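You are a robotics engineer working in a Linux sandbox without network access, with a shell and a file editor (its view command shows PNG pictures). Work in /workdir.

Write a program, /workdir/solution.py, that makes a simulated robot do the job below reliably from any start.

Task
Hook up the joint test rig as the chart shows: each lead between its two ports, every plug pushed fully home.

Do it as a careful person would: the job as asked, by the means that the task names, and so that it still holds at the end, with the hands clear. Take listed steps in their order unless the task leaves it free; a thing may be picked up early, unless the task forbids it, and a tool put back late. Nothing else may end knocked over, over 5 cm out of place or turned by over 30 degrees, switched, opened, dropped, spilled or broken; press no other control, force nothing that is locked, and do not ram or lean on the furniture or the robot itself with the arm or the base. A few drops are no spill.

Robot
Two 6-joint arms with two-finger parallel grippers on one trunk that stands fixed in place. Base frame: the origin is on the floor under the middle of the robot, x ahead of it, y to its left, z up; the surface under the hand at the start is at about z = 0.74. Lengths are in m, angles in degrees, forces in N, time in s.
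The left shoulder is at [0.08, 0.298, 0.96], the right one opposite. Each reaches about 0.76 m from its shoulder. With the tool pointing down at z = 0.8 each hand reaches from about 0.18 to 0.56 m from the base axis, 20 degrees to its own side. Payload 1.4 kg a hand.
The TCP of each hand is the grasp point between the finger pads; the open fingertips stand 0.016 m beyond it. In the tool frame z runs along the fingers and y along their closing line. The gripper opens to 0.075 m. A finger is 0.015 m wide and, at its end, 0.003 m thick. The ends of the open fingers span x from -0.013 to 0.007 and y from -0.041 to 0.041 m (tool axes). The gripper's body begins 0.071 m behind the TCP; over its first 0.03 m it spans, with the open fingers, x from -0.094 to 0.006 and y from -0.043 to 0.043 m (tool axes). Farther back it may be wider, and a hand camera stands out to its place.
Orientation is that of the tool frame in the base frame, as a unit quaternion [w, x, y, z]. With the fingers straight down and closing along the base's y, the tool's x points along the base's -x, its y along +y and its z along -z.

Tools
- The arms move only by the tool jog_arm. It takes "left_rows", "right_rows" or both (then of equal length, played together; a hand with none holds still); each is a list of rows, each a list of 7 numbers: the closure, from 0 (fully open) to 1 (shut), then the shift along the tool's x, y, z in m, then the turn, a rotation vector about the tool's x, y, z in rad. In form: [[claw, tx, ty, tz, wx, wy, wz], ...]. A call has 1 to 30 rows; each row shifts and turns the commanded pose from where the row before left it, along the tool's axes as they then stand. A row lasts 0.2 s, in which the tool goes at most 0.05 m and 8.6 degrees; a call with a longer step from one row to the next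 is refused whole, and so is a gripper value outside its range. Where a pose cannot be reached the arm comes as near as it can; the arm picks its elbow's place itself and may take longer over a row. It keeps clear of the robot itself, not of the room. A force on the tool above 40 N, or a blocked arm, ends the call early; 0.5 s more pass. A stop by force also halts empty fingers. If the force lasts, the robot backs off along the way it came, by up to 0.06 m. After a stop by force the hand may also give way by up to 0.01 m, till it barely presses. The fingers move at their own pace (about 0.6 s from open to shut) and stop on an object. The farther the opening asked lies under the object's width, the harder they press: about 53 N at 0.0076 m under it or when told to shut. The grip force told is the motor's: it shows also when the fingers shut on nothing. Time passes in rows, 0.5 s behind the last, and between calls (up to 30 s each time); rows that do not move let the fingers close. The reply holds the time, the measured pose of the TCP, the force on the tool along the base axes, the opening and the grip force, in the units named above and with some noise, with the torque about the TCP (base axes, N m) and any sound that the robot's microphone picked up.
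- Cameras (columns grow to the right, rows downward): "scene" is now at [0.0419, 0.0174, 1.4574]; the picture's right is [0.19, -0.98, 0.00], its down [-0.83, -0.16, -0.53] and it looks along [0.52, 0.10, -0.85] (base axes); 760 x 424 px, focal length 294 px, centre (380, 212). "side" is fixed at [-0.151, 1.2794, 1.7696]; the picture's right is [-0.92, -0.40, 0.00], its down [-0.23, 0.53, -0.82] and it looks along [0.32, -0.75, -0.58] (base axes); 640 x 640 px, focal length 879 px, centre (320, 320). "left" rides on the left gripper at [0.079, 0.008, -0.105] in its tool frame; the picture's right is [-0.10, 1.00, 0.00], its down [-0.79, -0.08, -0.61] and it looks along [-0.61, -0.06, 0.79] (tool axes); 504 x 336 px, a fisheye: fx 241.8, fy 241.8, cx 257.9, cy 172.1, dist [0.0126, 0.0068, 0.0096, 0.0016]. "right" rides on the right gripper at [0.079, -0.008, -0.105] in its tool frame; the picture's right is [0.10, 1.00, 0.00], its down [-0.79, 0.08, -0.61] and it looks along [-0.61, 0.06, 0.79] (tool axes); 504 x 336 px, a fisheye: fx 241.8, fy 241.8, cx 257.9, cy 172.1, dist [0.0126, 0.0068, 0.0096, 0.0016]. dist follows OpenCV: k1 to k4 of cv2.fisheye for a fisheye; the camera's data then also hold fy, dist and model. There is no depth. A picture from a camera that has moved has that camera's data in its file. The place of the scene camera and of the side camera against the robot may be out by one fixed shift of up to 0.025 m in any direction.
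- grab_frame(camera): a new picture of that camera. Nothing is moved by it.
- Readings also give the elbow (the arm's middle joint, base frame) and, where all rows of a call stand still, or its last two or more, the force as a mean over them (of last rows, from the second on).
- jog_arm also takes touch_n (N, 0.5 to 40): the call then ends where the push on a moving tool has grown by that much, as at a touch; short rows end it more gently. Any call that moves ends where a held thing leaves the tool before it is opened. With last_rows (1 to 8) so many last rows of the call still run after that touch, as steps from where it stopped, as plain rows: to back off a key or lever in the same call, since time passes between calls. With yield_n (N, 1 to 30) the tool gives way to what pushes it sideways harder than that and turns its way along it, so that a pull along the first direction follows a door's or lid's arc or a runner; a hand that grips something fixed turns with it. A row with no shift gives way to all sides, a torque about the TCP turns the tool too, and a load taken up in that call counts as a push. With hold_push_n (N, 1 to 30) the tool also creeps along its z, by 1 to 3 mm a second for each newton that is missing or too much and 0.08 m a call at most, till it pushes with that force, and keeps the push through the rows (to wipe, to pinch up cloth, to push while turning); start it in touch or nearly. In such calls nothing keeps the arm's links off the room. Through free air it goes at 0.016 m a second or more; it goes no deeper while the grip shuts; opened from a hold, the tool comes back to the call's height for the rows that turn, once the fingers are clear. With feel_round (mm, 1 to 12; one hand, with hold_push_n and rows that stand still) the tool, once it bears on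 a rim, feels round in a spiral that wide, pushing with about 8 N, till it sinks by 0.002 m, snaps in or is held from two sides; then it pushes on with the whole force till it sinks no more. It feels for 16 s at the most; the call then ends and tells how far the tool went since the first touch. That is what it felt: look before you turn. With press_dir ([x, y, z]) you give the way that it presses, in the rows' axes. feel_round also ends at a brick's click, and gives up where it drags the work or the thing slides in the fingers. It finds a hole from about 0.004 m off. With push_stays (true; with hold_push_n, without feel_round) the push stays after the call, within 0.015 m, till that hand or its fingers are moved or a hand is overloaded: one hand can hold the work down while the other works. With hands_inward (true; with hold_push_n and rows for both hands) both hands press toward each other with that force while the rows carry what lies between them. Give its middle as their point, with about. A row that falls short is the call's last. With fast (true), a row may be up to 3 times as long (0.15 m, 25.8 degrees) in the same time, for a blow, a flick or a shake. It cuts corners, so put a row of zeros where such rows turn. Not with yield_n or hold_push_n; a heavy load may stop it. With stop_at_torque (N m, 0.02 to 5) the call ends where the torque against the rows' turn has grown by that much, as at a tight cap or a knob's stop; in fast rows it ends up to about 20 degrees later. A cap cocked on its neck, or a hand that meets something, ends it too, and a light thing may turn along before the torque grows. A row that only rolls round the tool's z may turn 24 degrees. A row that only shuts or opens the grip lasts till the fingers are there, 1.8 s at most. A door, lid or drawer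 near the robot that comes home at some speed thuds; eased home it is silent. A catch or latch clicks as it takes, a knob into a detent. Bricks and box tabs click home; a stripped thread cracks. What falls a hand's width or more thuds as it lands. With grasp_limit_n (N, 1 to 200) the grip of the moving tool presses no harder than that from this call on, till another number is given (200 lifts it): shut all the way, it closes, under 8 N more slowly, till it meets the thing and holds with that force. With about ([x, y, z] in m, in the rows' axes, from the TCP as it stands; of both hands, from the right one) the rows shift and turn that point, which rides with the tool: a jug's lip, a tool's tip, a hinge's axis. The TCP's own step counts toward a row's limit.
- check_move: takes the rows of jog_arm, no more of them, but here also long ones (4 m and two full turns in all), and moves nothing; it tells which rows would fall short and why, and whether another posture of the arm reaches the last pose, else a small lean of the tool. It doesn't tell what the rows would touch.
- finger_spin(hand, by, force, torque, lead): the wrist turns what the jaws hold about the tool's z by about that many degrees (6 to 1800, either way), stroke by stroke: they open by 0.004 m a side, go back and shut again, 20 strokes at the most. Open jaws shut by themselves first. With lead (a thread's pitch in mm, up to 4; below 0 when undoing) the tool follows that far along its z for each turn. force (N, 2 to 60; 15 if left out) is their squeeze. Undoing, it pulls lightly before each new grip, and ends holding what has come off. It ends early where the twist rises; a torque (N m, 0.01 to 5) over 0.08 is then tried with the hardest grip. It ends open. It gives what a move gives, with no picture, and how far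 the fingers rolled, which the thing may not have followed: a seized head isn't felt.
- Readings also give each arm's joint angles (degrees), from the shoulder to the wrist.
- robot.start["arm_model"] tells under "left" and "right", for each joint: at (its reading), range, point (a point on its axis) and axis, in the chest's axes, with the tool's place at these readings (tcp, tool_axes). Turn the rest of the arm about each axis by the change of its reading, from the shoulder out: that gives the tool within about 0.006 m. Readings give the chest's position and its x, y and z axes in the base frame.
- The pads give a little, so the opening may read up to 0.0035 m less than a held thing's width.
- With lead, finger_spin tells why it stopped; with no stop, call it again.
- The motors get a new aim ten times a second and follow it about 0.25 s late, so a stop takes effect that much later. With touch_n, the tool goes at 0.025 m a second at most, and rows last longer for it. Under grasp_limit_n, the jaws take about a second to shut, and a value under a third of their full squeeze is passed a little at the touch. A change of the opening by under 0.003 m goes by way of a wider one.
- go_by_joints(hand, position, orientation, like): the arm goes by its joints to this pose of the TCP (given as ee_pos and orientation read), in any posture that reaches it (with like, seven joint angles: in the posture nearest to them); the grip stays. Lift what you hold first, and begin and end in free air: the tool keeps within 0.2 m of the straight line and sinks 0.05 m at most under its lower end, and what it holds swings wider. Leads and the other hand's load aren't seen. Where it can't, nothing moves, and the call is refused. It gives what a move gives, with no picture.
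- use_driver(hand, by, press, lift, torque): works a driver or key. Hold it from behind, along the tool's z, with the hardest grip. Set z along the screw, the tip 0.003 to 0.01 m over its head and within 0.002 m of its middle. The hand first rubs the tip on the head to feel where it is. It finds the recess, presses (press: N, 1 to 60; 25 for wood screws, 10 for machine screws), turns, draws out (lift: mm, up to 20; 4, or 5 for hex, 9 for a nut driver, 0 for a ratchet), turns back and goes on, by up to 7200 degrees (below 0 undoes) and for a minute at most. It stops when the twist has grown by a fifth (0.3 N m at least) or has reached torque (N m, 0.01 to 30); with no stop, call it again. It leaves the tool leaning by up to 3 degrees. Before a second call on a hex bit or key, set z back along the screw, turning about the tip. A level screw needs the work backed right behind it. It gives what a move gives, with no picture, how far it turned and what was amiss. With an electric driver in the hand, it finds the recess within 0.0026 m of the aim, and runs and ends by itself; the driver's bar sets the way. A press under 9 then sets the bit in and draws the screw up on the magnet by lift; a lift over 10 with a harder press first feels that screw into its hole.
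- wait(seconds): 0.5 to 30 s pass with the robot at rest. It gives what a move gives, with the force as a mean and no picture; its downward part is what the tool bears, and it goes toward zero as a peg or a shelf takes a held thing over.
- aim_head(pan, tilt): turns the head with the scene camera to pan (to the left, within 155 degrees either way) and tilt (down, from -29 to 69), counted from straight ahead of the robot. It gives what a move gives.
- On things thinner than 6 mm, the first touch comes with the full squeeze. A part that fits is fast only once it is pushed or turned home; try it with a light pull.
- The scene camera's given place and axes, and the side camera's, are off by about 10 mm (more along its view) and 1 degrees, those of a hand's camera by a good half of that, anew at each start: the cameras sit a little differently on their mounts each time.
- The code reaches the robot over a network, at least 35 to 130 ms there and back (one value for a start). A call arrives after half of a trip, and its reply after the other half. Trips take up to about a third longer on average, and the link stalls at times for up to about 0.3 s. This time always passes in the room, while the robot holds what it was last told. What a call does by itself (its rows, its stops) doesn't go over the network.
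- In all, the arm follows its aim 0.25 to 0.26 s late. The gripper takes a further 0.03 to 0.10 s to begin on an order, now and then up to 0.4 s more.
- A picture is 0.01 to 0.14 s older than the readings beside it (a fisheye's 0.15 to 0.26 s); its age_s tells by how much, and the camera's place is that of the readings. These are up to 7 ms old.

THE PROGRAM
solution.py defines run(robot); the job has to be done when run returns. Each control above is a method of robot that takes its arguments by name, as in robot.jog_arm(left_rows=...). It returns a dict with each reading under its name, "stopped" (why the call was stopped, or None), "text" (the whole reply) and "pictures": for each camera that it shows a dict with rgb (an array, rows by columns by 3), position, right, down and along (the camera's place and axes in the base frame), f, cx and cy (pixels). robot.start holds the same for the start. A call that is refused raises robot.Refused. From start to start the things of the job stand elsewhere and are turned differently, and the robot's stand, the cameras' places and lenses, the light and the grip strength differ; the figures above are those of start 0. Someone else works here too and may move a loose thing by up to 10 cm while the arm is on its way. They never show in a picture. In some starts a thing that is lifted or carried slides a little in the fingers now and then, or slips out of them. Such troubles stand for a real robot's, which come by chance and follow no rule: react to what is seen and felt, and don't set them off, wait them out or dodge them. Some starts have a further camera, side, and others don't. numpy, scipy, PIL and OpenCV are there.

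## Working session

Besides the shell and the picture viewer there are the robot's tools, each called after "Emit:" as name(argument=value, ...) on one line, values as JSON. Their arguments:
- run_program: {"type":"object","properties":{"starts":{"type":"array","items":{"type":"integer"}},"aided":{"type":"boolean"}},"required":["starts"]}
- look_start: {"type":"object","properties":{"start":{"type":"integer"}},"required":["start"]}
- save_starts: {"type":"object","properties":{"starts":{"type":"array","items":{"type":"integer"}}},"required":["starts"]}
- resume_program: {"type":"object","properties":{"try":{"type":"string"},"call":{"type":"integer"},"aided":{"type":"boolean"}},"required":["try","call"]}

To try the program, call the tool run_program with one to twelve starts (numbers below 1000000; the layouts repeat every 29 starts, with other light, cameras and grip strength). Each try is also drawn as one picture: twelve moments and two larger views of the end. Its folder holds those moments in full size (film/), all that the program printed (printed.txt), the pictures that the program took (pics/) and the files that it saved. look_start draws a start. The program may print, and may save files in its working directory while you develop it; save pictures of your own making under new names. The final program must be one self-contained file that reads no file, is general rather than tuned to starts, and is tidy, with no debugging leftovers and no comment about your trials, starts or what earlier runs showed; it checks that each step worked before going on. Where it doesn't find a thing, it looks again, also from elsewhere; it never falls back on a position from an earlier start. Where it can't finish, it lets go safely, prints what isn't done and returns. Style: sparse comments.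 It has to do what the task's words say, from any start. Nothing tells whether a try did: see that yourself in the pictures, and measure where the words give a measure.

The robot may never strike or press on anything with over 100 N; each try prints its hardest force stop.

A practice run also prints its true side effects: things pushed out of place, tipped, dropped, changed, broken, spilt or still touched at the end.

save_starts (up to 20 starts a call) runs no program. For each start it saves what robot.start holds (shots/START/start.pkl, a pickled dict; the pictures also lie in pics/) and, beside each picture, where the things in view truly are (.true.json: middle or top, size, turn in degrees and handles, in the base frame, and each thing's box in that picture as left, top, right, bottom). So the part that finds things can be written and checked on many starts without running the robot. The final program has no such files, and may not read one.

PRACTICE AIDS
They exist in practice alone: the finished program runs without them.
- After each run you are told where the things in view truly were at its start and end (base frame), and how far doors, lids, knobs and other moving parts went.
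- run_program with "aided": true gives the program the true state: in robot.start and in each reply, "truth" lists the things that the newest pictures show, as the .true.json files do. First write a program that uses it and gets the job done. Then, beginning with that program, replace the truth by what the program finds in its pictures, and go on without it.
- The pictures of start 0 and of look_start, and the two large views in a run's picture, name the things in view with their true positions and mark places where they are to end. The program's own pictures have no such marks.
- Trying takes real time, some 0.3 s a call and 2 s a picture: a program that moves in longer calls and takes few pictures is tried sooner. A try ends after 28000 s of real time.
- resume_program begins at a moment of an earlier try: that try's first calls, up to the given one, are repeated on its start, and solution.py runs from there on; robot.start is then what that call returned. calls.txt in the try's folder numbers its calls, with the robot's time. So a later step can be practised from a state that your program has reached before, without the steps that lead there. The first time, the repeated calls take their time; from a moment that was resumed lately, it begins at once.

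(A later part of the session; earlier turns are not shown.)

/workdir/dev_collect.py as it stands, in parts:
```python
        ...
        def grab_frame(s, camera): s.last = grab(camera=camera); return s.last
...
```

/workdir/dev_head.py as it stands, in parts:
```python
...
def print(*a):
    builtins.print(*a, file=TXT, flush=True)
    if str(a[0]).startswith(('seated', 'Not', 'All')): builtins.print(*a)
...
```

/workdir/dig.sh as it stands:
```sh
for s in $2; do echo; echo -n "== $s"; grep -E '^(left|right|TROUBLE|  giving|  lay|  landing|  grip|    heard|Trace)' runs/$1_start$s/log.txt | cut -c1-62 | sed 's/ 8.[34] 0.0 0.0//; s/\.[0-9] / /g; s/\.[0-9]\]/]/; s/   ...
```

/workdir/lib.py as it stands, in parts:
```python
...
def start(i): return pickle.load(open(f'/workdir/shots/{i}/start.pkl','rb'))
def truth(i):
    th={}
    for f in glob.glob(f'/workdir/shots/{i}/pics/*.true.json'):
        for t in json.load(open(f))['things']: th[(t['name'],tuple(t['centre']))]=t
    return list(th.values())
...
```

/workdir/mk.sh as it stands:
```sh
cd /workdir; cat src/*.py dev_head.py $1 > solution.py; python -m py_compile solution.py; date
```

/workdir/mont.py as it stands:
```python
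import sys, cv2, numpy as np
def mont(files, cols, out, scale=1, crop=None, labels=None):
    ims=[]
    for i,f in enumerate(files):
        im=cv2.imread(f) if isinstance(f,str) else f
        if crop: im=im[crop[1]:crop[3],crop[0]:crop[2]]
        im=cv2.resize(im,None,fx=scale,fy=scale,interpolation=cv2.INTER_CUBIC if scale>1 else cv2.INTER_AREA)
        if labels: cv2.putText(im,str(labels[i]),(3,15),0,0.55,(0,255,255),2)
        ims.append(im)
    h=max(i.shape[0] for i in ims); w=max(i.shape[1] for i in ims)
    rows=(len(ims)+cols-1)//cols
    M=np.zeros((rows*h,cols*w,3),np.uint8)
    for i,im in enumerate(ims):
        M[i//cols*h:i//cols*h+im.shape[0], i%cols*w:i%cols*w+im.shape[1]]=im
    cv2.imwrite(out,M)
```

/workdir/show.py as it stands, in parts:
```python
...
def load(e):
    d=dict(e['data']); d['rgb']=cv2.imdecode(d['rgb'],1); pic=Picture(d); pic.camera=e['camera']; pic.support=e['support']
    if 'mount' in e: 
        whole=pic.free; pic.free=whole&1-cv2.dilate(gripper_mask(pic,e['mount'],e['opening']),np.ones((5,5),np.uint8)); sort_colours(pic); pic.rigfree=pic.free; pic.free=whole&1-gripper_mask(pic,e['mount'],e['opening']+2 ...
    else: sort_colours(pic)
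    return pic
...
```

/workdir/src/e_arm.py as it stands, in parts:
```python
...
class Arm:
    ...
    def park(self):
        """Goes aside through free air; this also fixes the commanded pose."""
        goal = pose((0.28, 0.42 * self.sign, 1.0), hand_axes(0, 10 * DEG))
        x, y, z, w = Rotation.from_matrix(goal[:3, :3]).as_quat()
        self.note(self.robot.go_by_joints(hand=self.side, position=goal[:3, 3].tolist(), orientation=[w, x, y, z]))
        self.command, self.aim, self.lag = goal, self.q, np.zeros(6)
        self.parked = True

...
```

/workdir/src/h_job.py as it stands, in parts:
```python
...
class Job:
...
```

```bash
cd /workdir && cat dev7.py show.py sh2.py lib.py; cat sim/model.py sim/c3.py; nproc; free -g
```

```text
DETOUR = 2.0
def link_cost(lead, crossed, colour, middles): return 0 * middles[:, 0]
_hz = hazard
def hazard(lead, crossed, colour, axes): return 0.3 * _hz(lead, False, colour, axes)
def peek(self, tag):
    scene = Picture(self.robot.grab_frame(camera='scene')['pictures']['scene']); scene.camera = self.head
    note(tag, scene)
def draw_out(self, arm, plug, held, port):
    last = next(p for p in CHART[plug.colour] if p != port)
    plan = self.plan; partner, _ = plan.partner(plug)
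    costs = 4 * np.abs(PLACES[:, 1] - PORTS[last]) + 8 * np.abs(PLACES[:, 0] + 0.1)
    ground = layers(plan.scene, plug.colour)[..., OTHERS]
    patch = np.array(list(itertools.product(range(-30, 25, 4), range(-16, 17, 4), [-5]))) * MM
    costs += 10 * plan.scene.sample(plan.scene.project(apply(inverse(plan.scene.camera), PLACES[:, None] + patch)), ground).mean(1)
    for p in self.seated: costs += 3 * ramp(np.abs(PLACES[:, 1] - PORTS[p]), 0.035, 0.015)
    def at(x, y, z, pitch): return pose((x, y, z), rotation([0, -pitch * DEG, 0])) @ inverse(held)
    for i in np.argsort(costs):
        xb, yb, _ = PLACES[i]
        if arm.ease(at(xb + 0.07, yb, 0.43, 50)) > 5 * DEG: break
    print('  landing', PLACES[i])
    first = arm.tool(); here = first @ held
    y = here[1, 3]
    while arm.ease(at(-0.12, y, 0.45, 50)) < 8 * DEG: y += 0.01 * np.sign(arm.shoulder()[1] - y)
    arm.move(raised(first, 0.02), pose((min(0, -0.07 - here[0, 3]), 0, 0.08)) @ first, at(-0.12, (y + here[1, 3]) / 2, 0.25, 30), speed=0.08)
    peek(self, 'lift')
    arm.move(at(-0.12, y, 0.36, 45), speed=0.08)
    peek(self, 'lift')
    arm.move(at(-0.12, y, 0.46, 50), speed=0.06)
    peek(self, 'lift')
    arm.move(at(xb + 0.07, yb, 0.46, 50), at(xb + 0.07, yb, 0.43, 50), speed=0.06)
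    self.robot.wait(seconds=2)
    peek(self, 'lift')
    arm.move(at(xb + 0.06, yb, 0.405, 50), at(xb - 0.0, yb, 0.36, 50), at(-0.19, yb, 0.27, 40), speed=0.05)
    peek(self, 'lift')
    ya = PORTS[port]
    arm.move(at(-0.19, 0.6 * yb + 0.4 * ya, 0.2, 25), at(-0.13, ya, 0.12, 10), at(-0.06, ya, 0.06, 0), pose(port_point(port) - (40 * MM, 0, 0)) @ inverse(held), speed=0.07)
    peek(self, 'lift')
    partner.pose = lying(PLACES[i], 0)
def handle(self, arm, plug, port, costs):
    grip, held = self.fetch(arm, plug, port)
    if port is not None and grip.inserts and self.inserts(arm, held, port):
        try:
            held, _ = self.measure_grip(arm, plug.colour, held, fresh=True)
            if self.plan.partner(plug)[0]: draw_out(self, arm, plug, held, port)
            else:
                height = np.interp(abs(plug.pose[1, 3] - PORTS[port]), (0.03, 0.12), (0.06, 0.1))
                self.carry(arm, held, pose(port_point(port) - (40 * MM, 0, 0)) @ inverse(held), height)
            held, _ = self.measure_grip(arm, plug.colour, held)
            held = self.enter(arm, plug.colour, held, port)
            self.push_home(arm, plug.colour, held, port)
        except Trouble as trouble:
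            print('  giving up:', trouble)
            if port not in self.seated and arm.opening < 2 * MM: raise
    if port in self.seated: self.plugs.remove(plug)
    else: self.lay_down(arm, plug, held, costs, (18 if grip.tail else 40) * MM)
Job.handle = handle
_pi = Plan.__init__
def pi(self, *a): CUR['job'].plan = self; _pi(self, *a)
Plan.__init__ = pi
def start_cost(self, plug, port):
    return self.seating(plug, port)[0] + 2 * abs(plug.middle[1] - PORTS[port]), False
Plan.start_cost = start_cost
for g in GRIPS:
    if not g.tail: g.widths[1] = 19.8 * MM
def work(self):
    self.locate_rig()
    for _ in range(13):
        if len(self.seated) == len(PORTS) or not self.step(): break
    self.survey()
    print('seated', len(self.seated), 'missing', set(PORTS) - self.seated)
Job.work = work
from lib import *
def logof(run): return pickle.load(open(glob.glob(f'/workdir/runs/{run.split("_")[0]}_start{run.split("_")[1]}/log.pkl')[0],'rb'))
def load(e):
    d=dict(e['data']); d['rgb']=cv2.imdecode(d['rgb'],1); pic=Picture(d); pic.camera=e['camera']; pic.support=e['support']
    if 'mount' in e: 
        whole=pic.free; pic.free=whole&1-cv2.dilate(gripper_mask(pic,e['mount'],e['opening']),np.ones((5,5),np.uint8)); sort_colours(pic); pic.rigfree=pic.free; pic.free=whole&1-gripper_mask(pic,e['mount'],e['opening']+2*MM)
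    else: sort_colours(pic)
    return pic
def tile(e,k,s,marks=True):
    pic=load(e)
    if e['side']=='scene':
        s=s or 1.75; im=canvas(pic,s)
        if marks:
          for c,p in e.get('loose',[]): dots(im,pic.project(apply(inverse(pic.camera),apply(p,[[.008,0,0],[.016,0,0]]))),(255,0,255),s,2)
        u=(pic.project(apply(inverse(pic.camera),[-.13,.02,0]))*s).astype(int); im=im[max(0,u[1]-int(80*s)):u[1]+int(88*s),max(0,u[0]-int(165*s)):u[0]+int(165*s)].copy()
    else:
        s=s or 3; im=canvas(pic,s)
        if e['view'] is not None and marks:
            draw_plug(im,pic,pic.camera@e['view'],s); m=Marks(); eye=inverse(e['view'])[:3,3]; add_border(m,pic,e['colour'],OWN,e['view'],plug_outline(eye,1.5*MM),1.5); add_border(m,pic,e['colour'],BLACK,e['view'],relief_outline(eye),1.5); dots(im,m.pixels,(0,255,0),s)
        dots(im,pic.project(apply(inverse(pic.camera),np.array([port_point(n) for n in PORTS]))),(255,255,0),s,2)
        if s>1.6:
            u=(pic.project(apply(inverse(e['mount']),[0,0,.012]))*s).astype(int); im=im[max(0,u[1]-180):u[1]+140,u[0]-160:u[0]+160].copy()
        im=im[::-1,::-1].copy()
    cv2.putText(im,f"{k} {e['tag']}",(2,15),0,.55,(255,255,0)); return im
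if __name__=='__main__':
    ims=[]; s=float(sys.argv[-1]) if sys.argv[-1][0].isdigit() and '_' not in sys.argv[-1] else None; args=sys.argv[1:-1] if s else sys.argv[1:]
    for run,sel in zip(args[::2],args[1::2]):
        L=logof(run); idx=[k for k,e in enumerate(L) if e['tag']==sel] if sel.isalpha() else eval(sel)
        ims+=[tile(L[k],k,s) for k in idx]
    mont(ims,max(1,1750//ims[0].shape[1]),'v/a.png')
from show import *
# python sh2.py run first count scale : all head pictures
L=logof(sys.argv[1]); idx=[k for k,e in enumerate(L) if e['side']=='scene'][int(sys.argv[2]):][:int(sys.argv[3])]; s=float(sys.argv[4]); ims=[]
for k in idx:
    e=L[k]; d=dict(e['data']); d['rgb']=cv2.imdecode(d['rgb'],1); pic=Picture(d); im=canvas(pic,s)
    u=(pic.project(apply(inverse(e['camera']),[-.13,.02,0]))*s).astype(int); im=im[max(0,u[1]-int(95*s)):u[1]+int(88*s),max(0,u[0]-int(165*s)):u[0]+int(165*s)].copy()
    cv2.putText(im,f"{k} {e['tag']}",(2,15),0,.55,(255,255,0)); ims.append(im)
mont(ims,max(1,1750//ims[0].shape[1]),'v/a.png')
import glob, pickle, json, sys, time
exec(''.join(open(f).read() for f in sorted(glob.glob('/workdir/src/*.py'))))
from mont import mont
np.set_printoptions(suppress=True, linewidth=200, precision=2)
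def start(i): return pickle.load(open(f'/workdir/shots/{i}/start.pkl','rb'))
def truth(i):
    th={}
    for f in glob.glob(f'/workdir/shots/{i}/pics/*.true.json'):
        for t in json.load(open(f))['things']: th[(t['name'],tuple(t['centre']))]=t
    return list(th.values())
def canvas(pic,s=2): return cv2.resize(pic.raw[...,::-1],None,fx=s,fy=s,interpolation=cv2.INTER_CUBIC)
def dots(im,px,c,s=2,r=1):
    for p in np.atleast_2d(px):
        if np.all(np.abs(p)<3000): cv2.circle(im,tuple(np.round(((p+.5)*s-.5)*16).astype(int).tolist()),r*16,c,-1,cv2.LINE_AA,4)
def draw_rig(im,pic,cam,s=2,taken=()):
    m=rig_marks(pic,cam,taken,2); T=inverse(cam)
    dots(im,pic.project(apply(T,rig_outline(pic,cam)[0])),(255,0,255),s)
    e=np.abs(m.errors(pic,T)); dots(im,m.pixels[e<1.2],(0,255,0),s); dots(im,m.pixels[e>=1.2],(0,0,255),s)
    dots(im,pic.project(apply(T,np.array([port_point(n) for n in PORTS]))),(255,255,0),s)
def load_pic(path):
    d=json.load(open(path[:-4]+'.json')); d={k:(np.array(v) if isinstance(v,list) else v) for k,v in d.items()}
    d['rgb']=cv2.imread(path)[...,::-1].copy(); return d
def views007(starts=(0,5,6,9,16,28)):
    for i in starts:
        log=pickle.load(open(f'/workdir/runs/007_start{i}/log.pkl','rb'))
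        for k,s in enumerate(log['shots']):
            side=s[0]; pic=Picture(s[1]['pictures'][side]); op=s[2][side+'_gripper_width']
            pic.free &= 1-cv2.dilate(gripper_mask(pic,s[5],op),np.ones((5,5),np.uint8))
            pic.camera,pic.support,pic.truth,pic.rec=pose((0,0,.0032))@s[6],s[7],s[1]['truth'],s
            yield i,k,pic
def draw_plug(im,pic,plug,s=2,c=(255,0,255),cam=None):
    T=inverse(pic.camera if cam is None else cam)@plug; p,w=plug_outline(inverse(T)[:3,3])
    dots(im,pic.project(apply(T,p)),c,s); dots(im,pic.project(apply(T,[[0,0,0],[.006,0,0],[.012,0,0]])),(0,255,255),s)
"""My own offline toy model of the leads (rig frame), for trying carrying strategies."""
import mujoco, numpy as np, cv2, sys
sys.path.insert(0,'/workdir')
from scipy.spatial.transform import Rotation as R
from mont import mont
MM=1e-3; DEG=np.pi/180
PORTS={'MOTOR':.265,'ENCODER':.22,'BRAKE':.175,'X1':.088,'X2':.044,'X3':0.,'X4':-.044,'X5':-.088,'STOP':-.1802,'SUPPLY':-.281}
CHART={'orange':('MOTOR','X1'),'green':('ENCODER','X2'),'grey':('BRAKE','X3'),'yellow':('X4','STOP'),'blue':('X5','SUPPLY')}
RGB={'orange':(26,128,230),'green':(62,160,48),'grey':(190,190,190),'yellow':(28,206,230),'blue':(230,110,40)}
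P=dict(N=15,L=.403,k=.0057,w=.03,mp=.0055,f=1.,mu=.65,muc=.52,damp=.02,fl=0.); P0=dict(P)
def u_shape(width=.078,bulge=0.):
    r=width/2-bulge; leg=(P['L']-np.pi*r)/2
    s=np.linspace(0,1,200); pts=[np.c_[-leg*s,width/2-bulge*s],np.c_[-leg-r*np.sin(np.pi*s),r*np.cos(np.pi*s)],np.c_[-leg*(1-s),-width/2+bulge*(1-s)]]
    p=np.vstack(pts); d=np.r_[0,np.cumsum(np.linalg.norm(np.diff(p,axis=0),axis=1))]; t=np.linspace(0,d[-1],P['N']+1)
    return np.c_[np.interp(t,d,p[:,0]),np.interp(t,d,p[:,1])]
def plug_geoms(sign):
    # body frame: origin at the rear face, cable direction +x; sign=-1: nose toward -x
    return f'''<geom type="mesh" mesh="oct" pos="{sign*.0155} 0 0" mass="{P['mp']}" friction="{P['muc']}"/><geom type="box" size=".006 .005 .004" pos="{sign*.037} 0 0" mass="0.0005" friction="{P['muc']}"/>'''
def build(leads):
    """leads: [(colour, x, y, yaw, z, shape)], x,y between the rear faces. End 0 = left plug."""
    a,b=.00835,.00595; verts=' '.join(f'{x} {y} {z}' for x in(-.0155,.0155) for y,z in[(a,b),(b,a),(-b,a),(-a,b),(-a,-b),(-b,-a),(b,-a),(a,-b)])
    x=f'<mujoco><option timestep="0.002" integrator="implicitfast" cone="elliptic" impratio="3" iterations="20" jacobian="sparse"/><default><geom solref=".005 1"/></default><asset><mesh name="oct" vertex="{verts}"/></asset><worldbody>'
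    x+=f'<geom type="box" size=".4 1 .02" pos=".07 0 -.02" friction="{P["mu"]}"/><geom type="box" size=".04 .31 .032" pos=".0525 -.015 .032"/>'
    eq=''; bends=[]
    for c,X,Y,yaw,z,sh in leads:
        p=sh@R.from_euler('z',yaw).as_matrix()[:2,:2].T+(X,Y); d=np.diff(p,axis=0); l=np.linalg.norm(d,axis=1); h=np.unwrap(np.r_[yaw+np.pi,np.arctan2(d[:,1],d[:,0]),yaw]); dh=np.diff(h); bends.append(dh)
        x+=f'<body name="{c}m0" mocap="true"/><body name="{c}m1" mocap="true"/><body name="{c}0" pos="{p[0,0]} {p[0,1]} {z}" euler="0 0 {h[0]/DEG}"><freejoint/>'+plug_geoms(-1)
        for i in range(len(l)+1):
            k=P['k']*(2 if i in(0,len(l)) else 1); last=i==len(l)
            x+=f'<body name="{c}{"1" if last else "s%d"%i}" pos="{l[i-1] if i else 0} 0 0" euler="0 0 {P["f"]*dh[i]/DEG}"><joint type="ball" stiffness="{k}" damping="{P["damp"]*P["k"]}" armature="2e-7" frictionloss="{P["fl"]}"/>'
            x+=plug_geoms(1) if last else f'<geom type="capsule" size=".0025" fromto="0 0 0 {l[i]} 0 0" mass="{P["w"]*l[i]}" friction="{P["muc"]}"/>'
        x+='</body>'*(len(l)+2)
        eq+=''.join(f'<weld name="{c}w{e}" body1="{c}m{e}" body2="{c}{e}" relpose="-.031 0 0 {"0 0 0 1" if e==0 else "1 0 0 0"}" active="false" solref=".005 1" solimp=".999 .9999 .001" torquescale=".3"/>' for e in(0,1))
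    m=mujoco.MjModel.from_xml_string(x+f'</worldbody><equality>{eq}</equality></mujoco>'); d=mujoco.MjData(m)
    for (c,*_),dh in zip(leads,bends):
        a=m.jnt_qposadr[m.body(c+'0').jntadr[0]]+7
        for i,v in enumerate(dh): v*=(1-P['f'])/2; d.qpos[a+4*i:a+4*i+4]=np.cos(v),0,0,np.sin(v)
    return m,d
def T(x,y,z,yaw=0,pitch=0,roll=0):
    M=np.eye(4); M[:3,:3]=R.from_euler('xyz',[roll,-pitch,yaw],degrees=True).as_matrix(); M[:3,3]=x,y,z; return M
class World:
    def __init__(s,leads):
        s.m,s.d=build(leads); s.colours=[l[0] for l in leads]; s.film=[]; s.peak=0; s.run(.6)
    def run(s,t): mujoco.mj_step(s.m,s.d,int(t/.002))
    def plug(s,c,e):
        b=s.d.body(f'{c}{e}'); M=np.eye(4); M[:3,:3]=b.xmat.reshape(3,3)@(np.diag([-1,-1,1]) if e==0 else np.eye(3)); M[:3,3]=b.xpos+M[:3,0]*.031; return M
    def nodes(s,c): return np.array([s.d.body(f'{c}s{i}').xpos for i in range(P['N'])]+[s.d.body(c+'1').xpos])
    def put(s,c,e,M):
        i=s.m.body(f'{c}m{e}').mocapid[0]; s.d.mocap_pos[i]=M[:3,3]; s.d.mocap_quat[i]=np.roll(R.from_matrix(M[:3,:3]@s.spin).as_quat(),1); s.at=M
    def grab(s,c,e):
        M=s.plug(c,e); roll=R.from_matrix(M[:3,:3]).as_euler('xyz')[0]; s.spin=R.from_euler('x',np.round(roll/(45*DEG))*45*DEG).as_matrix()
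        M[:3,:3]=M[:3,:3]@s.spin.T; s.held=c,e; s.put(c,e,M); s.d.eq_active[s.m.equality(f'{c}w{e}').id]=1
    def release(s): s.d.eq_active[s.m.equality('%sw%d'%s.held).id]=0; s.run(.6)
    def move(s,*goals,speed=.12):
        for G in goals:
            A=s.at; v=R.from_matrix(A[:3,:3].T@G[:3,:3]).as_rotvec(); n=int(max(np.linalg.norm(G[:3,3]-A[:3,3])/speed,np.linalg.norm(v)/.8)/.02)+1
            for t in np.arange(1,n+1)/n:
                M=np.eye(4); M[:3,3]=A[:3,3]+t*(G-A)[:3,3]; M[:3,:3]=A[:3,:3]@R.from_rotvec(v*t).as_matrix(); s.put(*s.held,M); s.run(.02)
    def state(s,c,e):
        M=s.plug(c,e); return np.round(np.r_[(M[:3,3]-.0155*M[:3,0])*1e3,R.from_matrix(M[:3,:3]).as_euler('xyz',degrees=True)]).astype(int)
    def snap(s,txt=''):
        im=np.full((210,400,3),(110,100,85),np.uint8); px=lambda p:(int((200-(p[1]-.04)*480)*8),int((25-p[0]*480)*8))
        cv2.rectangle(im,(0,0),(400,25),(60,60,60),-1); cv2.line(im,(0,183),(400,183),(0,0,0)); it=[]
        for y in PORTS.values(): cv2.circle(im,px((.01,y)),16,(255,255,255),1,cv2.LINE_AA,3)
        for c in s.colours:
            n=s.nodes(c); n=np.array([a+(b-a)*t for a,b in zip(n,n[1:]) for t in(0,.33,.66)]+[n[-1]])
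            it+=[((a[2]+b[2])/2,a,b,c,2) for a,b in zip(n,n[1:])]
            for e in(0,1):
                M=s.plug(c,e); it+=[(M[2,3],M[:3,3]-.004*M[:3,0],M[:3,3]-.027*M[:3,0],c,7),(M[2,3]-.001,M[:3,3],M[:3,3]+.012*M[:3,0],None,3)]
        for z,a,b,c,w in sorted(it,key=lambda i:i[0]): cv2.line(im,px(a),px(b),RGB.get(c,(255,255,255)),w,cv2.LINE_AA,3)
        cv2.putText(im,txt,(2,203),0,.45,(255,255,255)); s.film.append(im)
def show(ims,cols=4): mont(ims,cols,'/workdir/v/a.png')
def vary(rng):
    P.update(P0); P['k']*=np.exp(.2*rng.normal()); P['mp']*=np.exp(.2*rng.normal()); P['mu']*=np.exp(.2*rng.normal()); P['muc']=.8*P['mu']; P['L']+=.004*rng.normal()
from model import *
import multiprocessing as mp
# A = left plug, its port at y=0.15, B's port at y=-0.026
Y=.15
PATHS={
 'real':[(-.04,-.176,.43,0,50),(-.05,-.176,.405,0,50),(-.11,-.176,.36,0,50),(-.19,-.176,.27,0,40),(-.19,-.1,.2,0,25),(-.13,0,.12,0,10),(-.06,0,.06)],
 'hang':[(-.04,-.12,.51,0,50),(-.04,-.12,.44,0,50),(-.06,0,.3,0,30),(-.06,0,.06)],
 'hang0':[(-.04,-.12,.51,0,50),(-.04,-.12,.44,0,50),(-.1,-.04,.3,0,15),(-.1,0,.15,0,0),(-.06,0,.06)],
 'hangyaw':[(-.04,-.12,.51,0,50),(-.04,-.12,.44,0,50),(-.1,-.02,.3,30,20),(-.1,0.02,.15,30,0),(-.06,0,.06)],
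 'hang-yaw':[(-.04,-.12,.51,0,50),(-.04,-.12,.44,0,50),(-.1,-.02,.3,-30,20),(-.1,0.02,.15,-30,0),(-.06,0,.06)],
 'side':[(-.04,-.14,.51,0,50),(-.04,-.14,.44,0,50),(-.1,.06,.3,0,25),(-.12,0.06,.15,0,0),(-.06,0,.06)],
}
def trial(a):
    name,seed=a; rng=np.random.default_rng(seed); vary(rng); y0=Y+rng.uniform(-.3,.05); yaw=rng.uniform(-33,33)
    w=World([('green',rng.uniform(-.18,-.09),y0,yaw*DEG,.009,u_shape(.078,rng.uniform(0,.01)))]); w.grab('green',0); x,y=w.at[:2,3]
    w.move(T(min(x,-.07),y,.088,yaw),T(-.12,y,.25,0,30),T(-.126,y,.457 if name=='real' else .51,0,50),speed=.2)
    for i,p in enumerate(PATHS[name]):
        w.move(T(p[0],p[1]+Y,*p[2:]),speed=.1)
        if i==0: w.run(1.5); h=w.state('green',1)
    w.move(T(-.04,Y,.035),T(0,Y,.035)); w.run(.5); s=w.state('green',1); w.snap(f'{name} {s}')
    return h,s,w.film[0]
if __name__=='__main__':
    ims=[]
    with mp.Pool(2) as pool:
        for name in PATHS:
            r=pool.map(trial,[(name,i) for i in range(5)]); print(name,r[0][0],r[1][0]); ims+=[x[2][:,:340] for x in r]
    show(ims,5)
2
               total        used        free      shared  buff/cache   available
Mem:               3           0           3           0           0           3
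Swap:              0           0           0
```

View /workdir/start0/pics/000_scene.png

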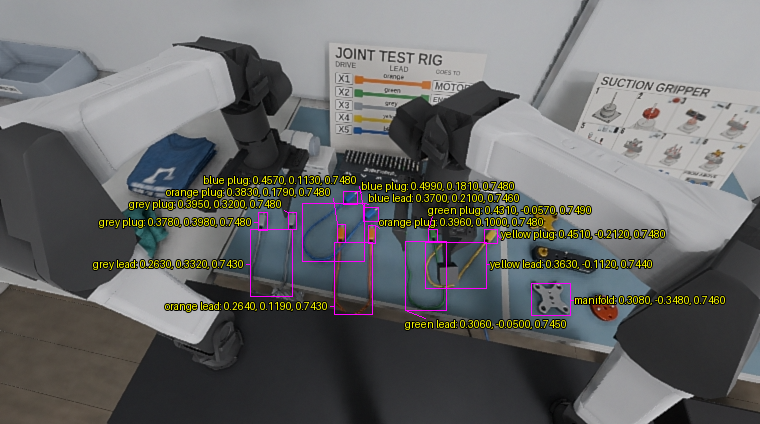

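```bash
cd /workdir && ls runs | tail -12; sh dig.sh 019 "1 4 5 6 16" 2>/dev/null | head -120; python sh2.py 019_6 0 35 1.05
```

```text
016_start9
017_start6
018_start0
018_start16
018_start5
018_start6
019_start0
019_start1
019_start16
019_start4
019_start5
019_start6

== 1
left blue X5 [-71 -21 -30] | landing [-0 -0.19 0.01] |
right blue SUPPLY [-101 -178 -38] |
left orange X1 [-110 158 0] | landing [-0 0.26 0.01] |
left orange MOTOR [-151 261 45] |
left grey BRAKE [-153 277 -7] | landing [-0 0. 0.01] |
left grey X3 [-159 -60 -71] |
left green X2 [-172 -1 26] | landing [-0.07 0.23 0.01] |
left green None [-115 135 -128] |TROUBLE the plug is not where it was |
left green None [-115 135 -128] |TROUBLE the plug is not where it was |
left green None [-115 135 -128] |TROUBLE the plug is not where it was |
right yellow STOP [-94 -284 26] | landing [-0 -0.04 0.01] |

== 4
left grey None [-97 228 -37] | lay down at [-164 280 0] |
left green X2 [-126 -10 11] | landing [-0 0.22 0.01] |
right green None [-122 157 86] | lay down at [-134 130 0] |
left green ENCODER [-137 149 71] | grip 0 2.12 [0. 0. 0.] |
right yellow STOP [-137 -232 -11] | landing [-0 -0.07 0.01] |
right blue X5 [-73 -32 45] | landing [-0 -0.28 0.01] |
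right yellow X4 [-128 -61 49] | grip 3 3.99 [0.35 0.93 0. ] |
right blue None [-145 -132 -124] | grip 8 2 [0. 0. 0.] | lay down at [-92 -153 -60] |
right blue SUPPLY [-92 -153 -60] |
left orange X1 [-48 170 -4] | landing [-0 0.26 0.01] |
left orange None [-145 177 101] | grip 9 3.69 [0.01 0.22 0.92] | lay down at [-180 225 90] |
left orange None [-158 192 112] | grip 10 7.62 [0.75 0.92 0.08] |TROUBLE stopped in row 2 (left hand): the force on the tool pa |
right orange None [-144 196 101] | grip 1 2.75 [0.08 0.56 0. ] | lay down at [-164 180 0] |

== 5
left green X2 [-81 -121 -34] | landing [-0 0.21 0.01] |
right blue X5 [-77 -33 19] | landing [-0 -0.27 0.01] | giving up: the plug does not enter | lay down at [-84 -70 0] |TROUBLE out of reach | heard: thud |
left green ENCODER [-98 159 41] | giving up: the plug does not enter | lay down at [-134 160 0] |
left green ENCODER [-127 169 56] | giving up: the plug does not enter | lay down at [-164 150 0] |
left green ENCODER [-154 188 64] | giving up: the plug does not enter | lay down at [-134 140 0] |
left green ENCODER [-137 160 64] | giving up: the plug does not enter | lay down at [-164 150 0] |
left green ENCODER [-152 193 60] | giving up: the plug does not enter | lay down at [-134 150 0] |
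left green ENCODER [-135 168 56] | giving up: the plug does not enter | lay down at [-164 150 0] |
left green ENCODER [-155 195 60] | giving up: the plug does not enter | lay down at [-134 150 0] |
left green ENCODER [-131 170 53] | giving up: the plug does not enter | lay down at [-164 150 0] |
left green ENCODER [-155 195 60] | giving up: the plug does not enter | lay down at [-134 150 0] |
left green ENCODER [-135 169 56] | giving up: the plug does not enter | lay down at [-164 150 0] |
left green ENCODER [-153 195 60] | giving up: the plug does not enter | lay down at [-134 150 0] |

== 6
right yellow STOP [-85 -260 22] | landing [-0 -0.04 0.01] |
right yellow X4 [-103 -101 26] |
right green None [-47 -81 0] | lay down at [-164 -60 0] |
right blue X5 [-72 36 -8] | landing [-0 -0.28 0.01] |
right blue SUPPLY [-174 -262 -83] |
left orange X1 [-128 76 8] | landing [-0 0.25 0.01] |
left orange MOTOR [-167 164 -48] | grip 3 1.89 [0.01 0.04 0.59] |
left green X2 [-72 -19 23] | landing [-0 0.16 0.01] |
left green ENCODER [-88 94 34] | grip 3 2.07 [0.02 0.93 0. ] | giving up: the plug does not enter | lay down at [-84 130 0] |
left green ENCODER [-77 138 41] | giving up: the plug sits askew in the fingers | lay down at [-109 130 0] |
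left green ENCODER [-105 158 64] | giving up: the plug sits askew in the fingers | lay down at [-59 130 0] |
left green ENCODER [-59 130 0] | giving up: stopped in row 12 (left hand): the arm was blocke | lay down at [-109 140 0] |
left green ENCODER [-104 163 64] | giving up: the plug sits askew in the fingers | lay down at [-59 130 0] |

== 16
left orange X1 [-128 85 -30] | landing [-0 0.25 0.01] |
left grey None [-60 253 15] | lay down at [-84 160 0] |
left orange MOTOR [-111 218 7] |TROUBLE the plug is not where it was |
left orange MOTOR [-122 201 30] | giving up: the plug does not enter | lay down at [-84 150 0] |
left orange MOTOR [-68 153 -8] |
right yellow STOP [-38 -274 11] | landing [-0 -0.04 0.01] |
right yellow X4 [-84 -102 71] |
left green X2 [-146 -15 30] | landing [-0 0.22 0.01] |
left green None [-85 114 75] | grip 6 1.97 [0. 0. 0.] | lay down at [-84 230 0] |
left green ENCODER [-86 237 53] | giving up: the plug sits askew in the fingers | lay down at [-134 190 0] |
left green ENCODER [-133 200 56] | giving up: the plug sits askew in the fingers | lay down at [-59 230 0] |
left green ENCODER [-61 231 30] |
right blue X5 [-41 -87 -4] | landing [-0 -0.28 0.01] |
```

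View /workdir/v/a.png

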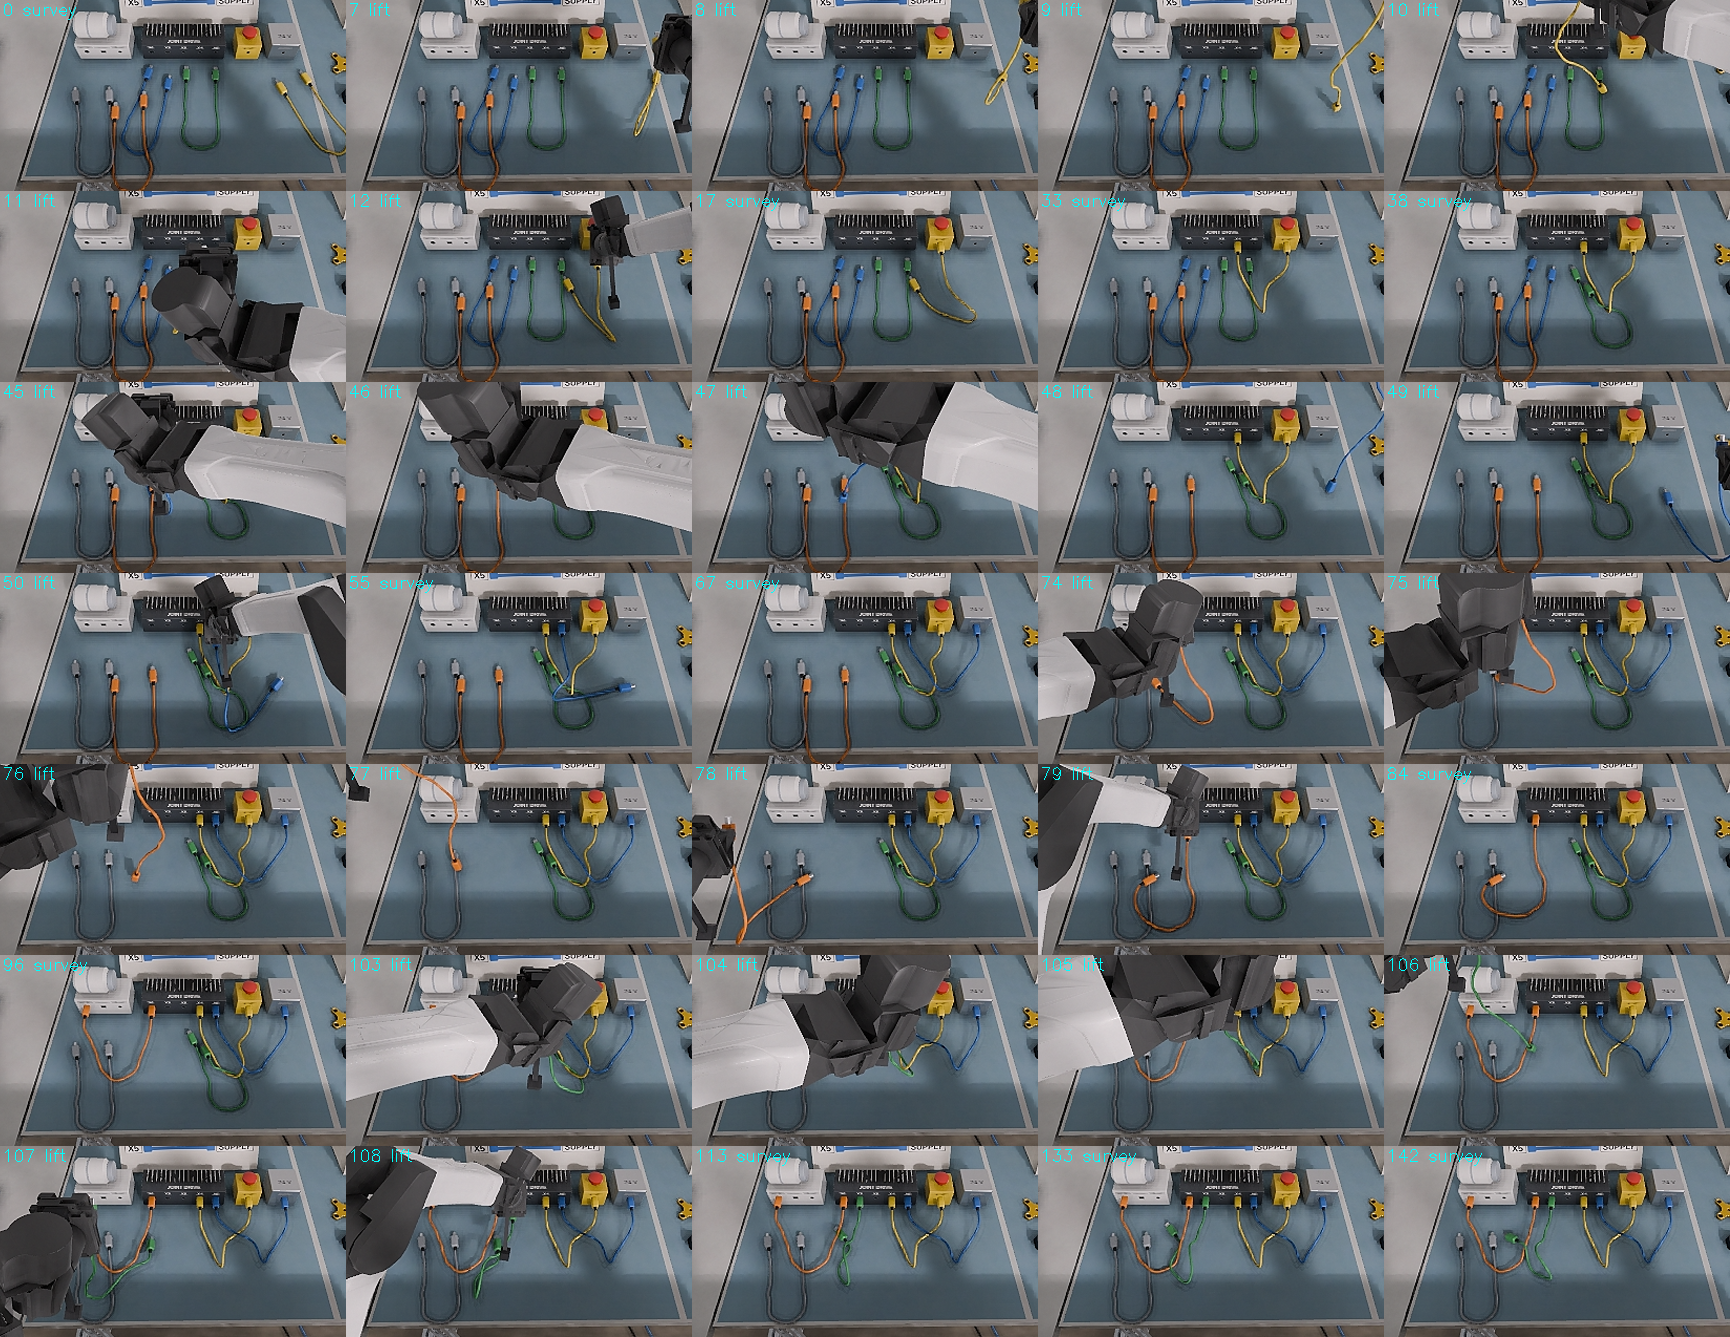

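```bash
cd /workdir && python - <<'E'
from lib import *
H=pickle.load(open('heads.pkl','rb')); print(type(H),len(H)); k=list(H)[0] if isinstance(H,dict) else 0; print(k,type(H[k]), H[k].keys() if isinstance(H[k],dict) else [type(x) for x in H[k]])
s=start(0); print(s['arm_model']['left']['range']); print(np.array(s['arm_model']['left']['point'])); print(s['arm_model']['left']['tcp'])
print([(t['name'],t['centre']) for t in truth(0)][:30])
E
cat dev_collect.py | head -30; ls runs | head -80 | tr '\n' ' '
```

```text
<class 'dict'> 27
0 <class 'tuple'> [<class 'numpy.ndarray'>, <class 'numpy.ndarray'>]
[[-148.0, 173.0], [-88.0, 118.0], [0.0, 0.0], [2.0, 175.0], [-88.0, 88.0], [2.0, 178.0], [-118.0, 118.0]]
[[ 0.06  0.3  -0.04]
 [ 0.08  0.3   0.  ]
 [ 0.08  0.3   0.  ]
 [ 0.08  0.3   0.26]
 [ 0.33  0.27  0.26]
 [ 0.37  0.27  0.19]
 [ 0.33  0.27  0.16]]
[0.2893, 0.2715, 0.0243]
[('orange lead', [0.264, 0.119, 0.743]), ('orange plug', [0.383, 0.179, 0.748]), ('orange plug', [0.396, 0.1, 0.748]), ('green lead', [0.306, -0.05, 0.745]), ('green plug', [0.425, 0.021, 0.748]), ('green plug', [0.431, -0.057, 0.749]), ('grey lead', [0.263, 0.332, 0.743]), ('grey plug', [0.378, 0.398, 0.748]), ('grey plug', [0.395, 0.32, 0.748]), ('yellow lead', [0.363, -0.112, 0.744]), ('yellow plug', [0.492, -0.144, 0.748]), ('yellow plug', [0.451, -0.212, 0.748]), ('blue lead', [0.37, 0.21, 0.746]), ('blue plug', [0.499, 0.181, 0.748]), ('blue plug', [0.457, 0.113, 0.748]), ('manifold', [0.308, -0.348, 0.746])]

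import pickle
def run(robot):
    log = {'start': robot.start, 'shots': []}
    grab = robot.grab_frame
    class Rec:
        start = robot.start; Refused = robot.Refused
        def __getattr__(s, k): return getattr(robot, k)
        def grab_frame(s, camera): s.last = grab(camera=camera); return s.last
    rec = Rec()
    arms = [Arm(rec, 'left'), Arm(rec, 'right')]
    for a in arms:
        a.mount, share = fit_mount(Picture(robot.start['pictures'][a.side]), a.given_mount, a.opening); a.park()
    robot.aim_head(pan=0, tilt=55)
    r = robot.grab_frame(camera='scene'); log['scene'] = r
    rig = log['rig'] = find_rig(Picture(r['pictures']['scene']))
    for a in arms:
        sg = a.sign; a.tracker = Tracker(a.chain, rig)
        ys = [0.26, 0.19, 0.09, 0.0] if sg > 0 else [-0.27, -0.18, -0.09, 0.0]
        plan = [((-0.17, 0.1 * sg, 0.17), 0, 0, 1), ((-0.13, 0.2 * sg, 0.13), 0, 15, 1), ((-0.14, 0.2 * sg, 0.08), 25, 35, .6), ((-0.14, 0.05 * sg, 0.06), -25, 35, .6)]
        plan += [((-0.05, y, 0.05), 0, 35, .77) for y in ys]
        out = []
        for p, yaw, tilt, claw in plan:
            a.claw = claw
            try: a.move(pose(p, hand_axes(yaw * DEG, tilt * DEG)))
            except Trouble as e: print(e); continue
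            pic = a.look(); log['shots'].append((a.side, rec.last, a.reply, a.q, a.aim, a.mount, pic.camera, pic.support, a.tracker.state.copy()))
            out.append(round(pic.support))
        print(out, end=' ')
        a.move(pose((-0.1, 0.05 * sg, 0.15), hand_axes(0, 20 * DEG))); a.park()
003_start3 004_start3 005_start3 006_start3 007_start0 007_start16 007_start28 007_start5 007_start6 007_start9 008_start5 009_start5 010_start5 011_start5 011_start6 011_start9 012_start0 012_start5 013_start5 013_start6 014_start0 014_start16 014_start5 014_start6 014_start9 015_start9 016_start0 016_start16 016_start5 016_start6 016_start9 017_start6 018_start0 018_start16 018_start5 018_start6 019_start0 019_start1 019_start16 019_start4 019_start5 019_start6 
```

```bash
cd /workdir && cat > dev8.py <<'E'

def work(self):
    for arm in self.arms: arm.park()
    self.robot.aim_head(pan=0, tilt=55)
    r = self.robot.grab_frame(camera='scene')
    pickle.dump((r['pictures']['scene'], r.get('truth')), open('head.pkl', 'wb'))
Job.work = work
E
sh mk.sh dev8.py
```

```text
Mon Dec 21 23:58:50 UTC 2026
```

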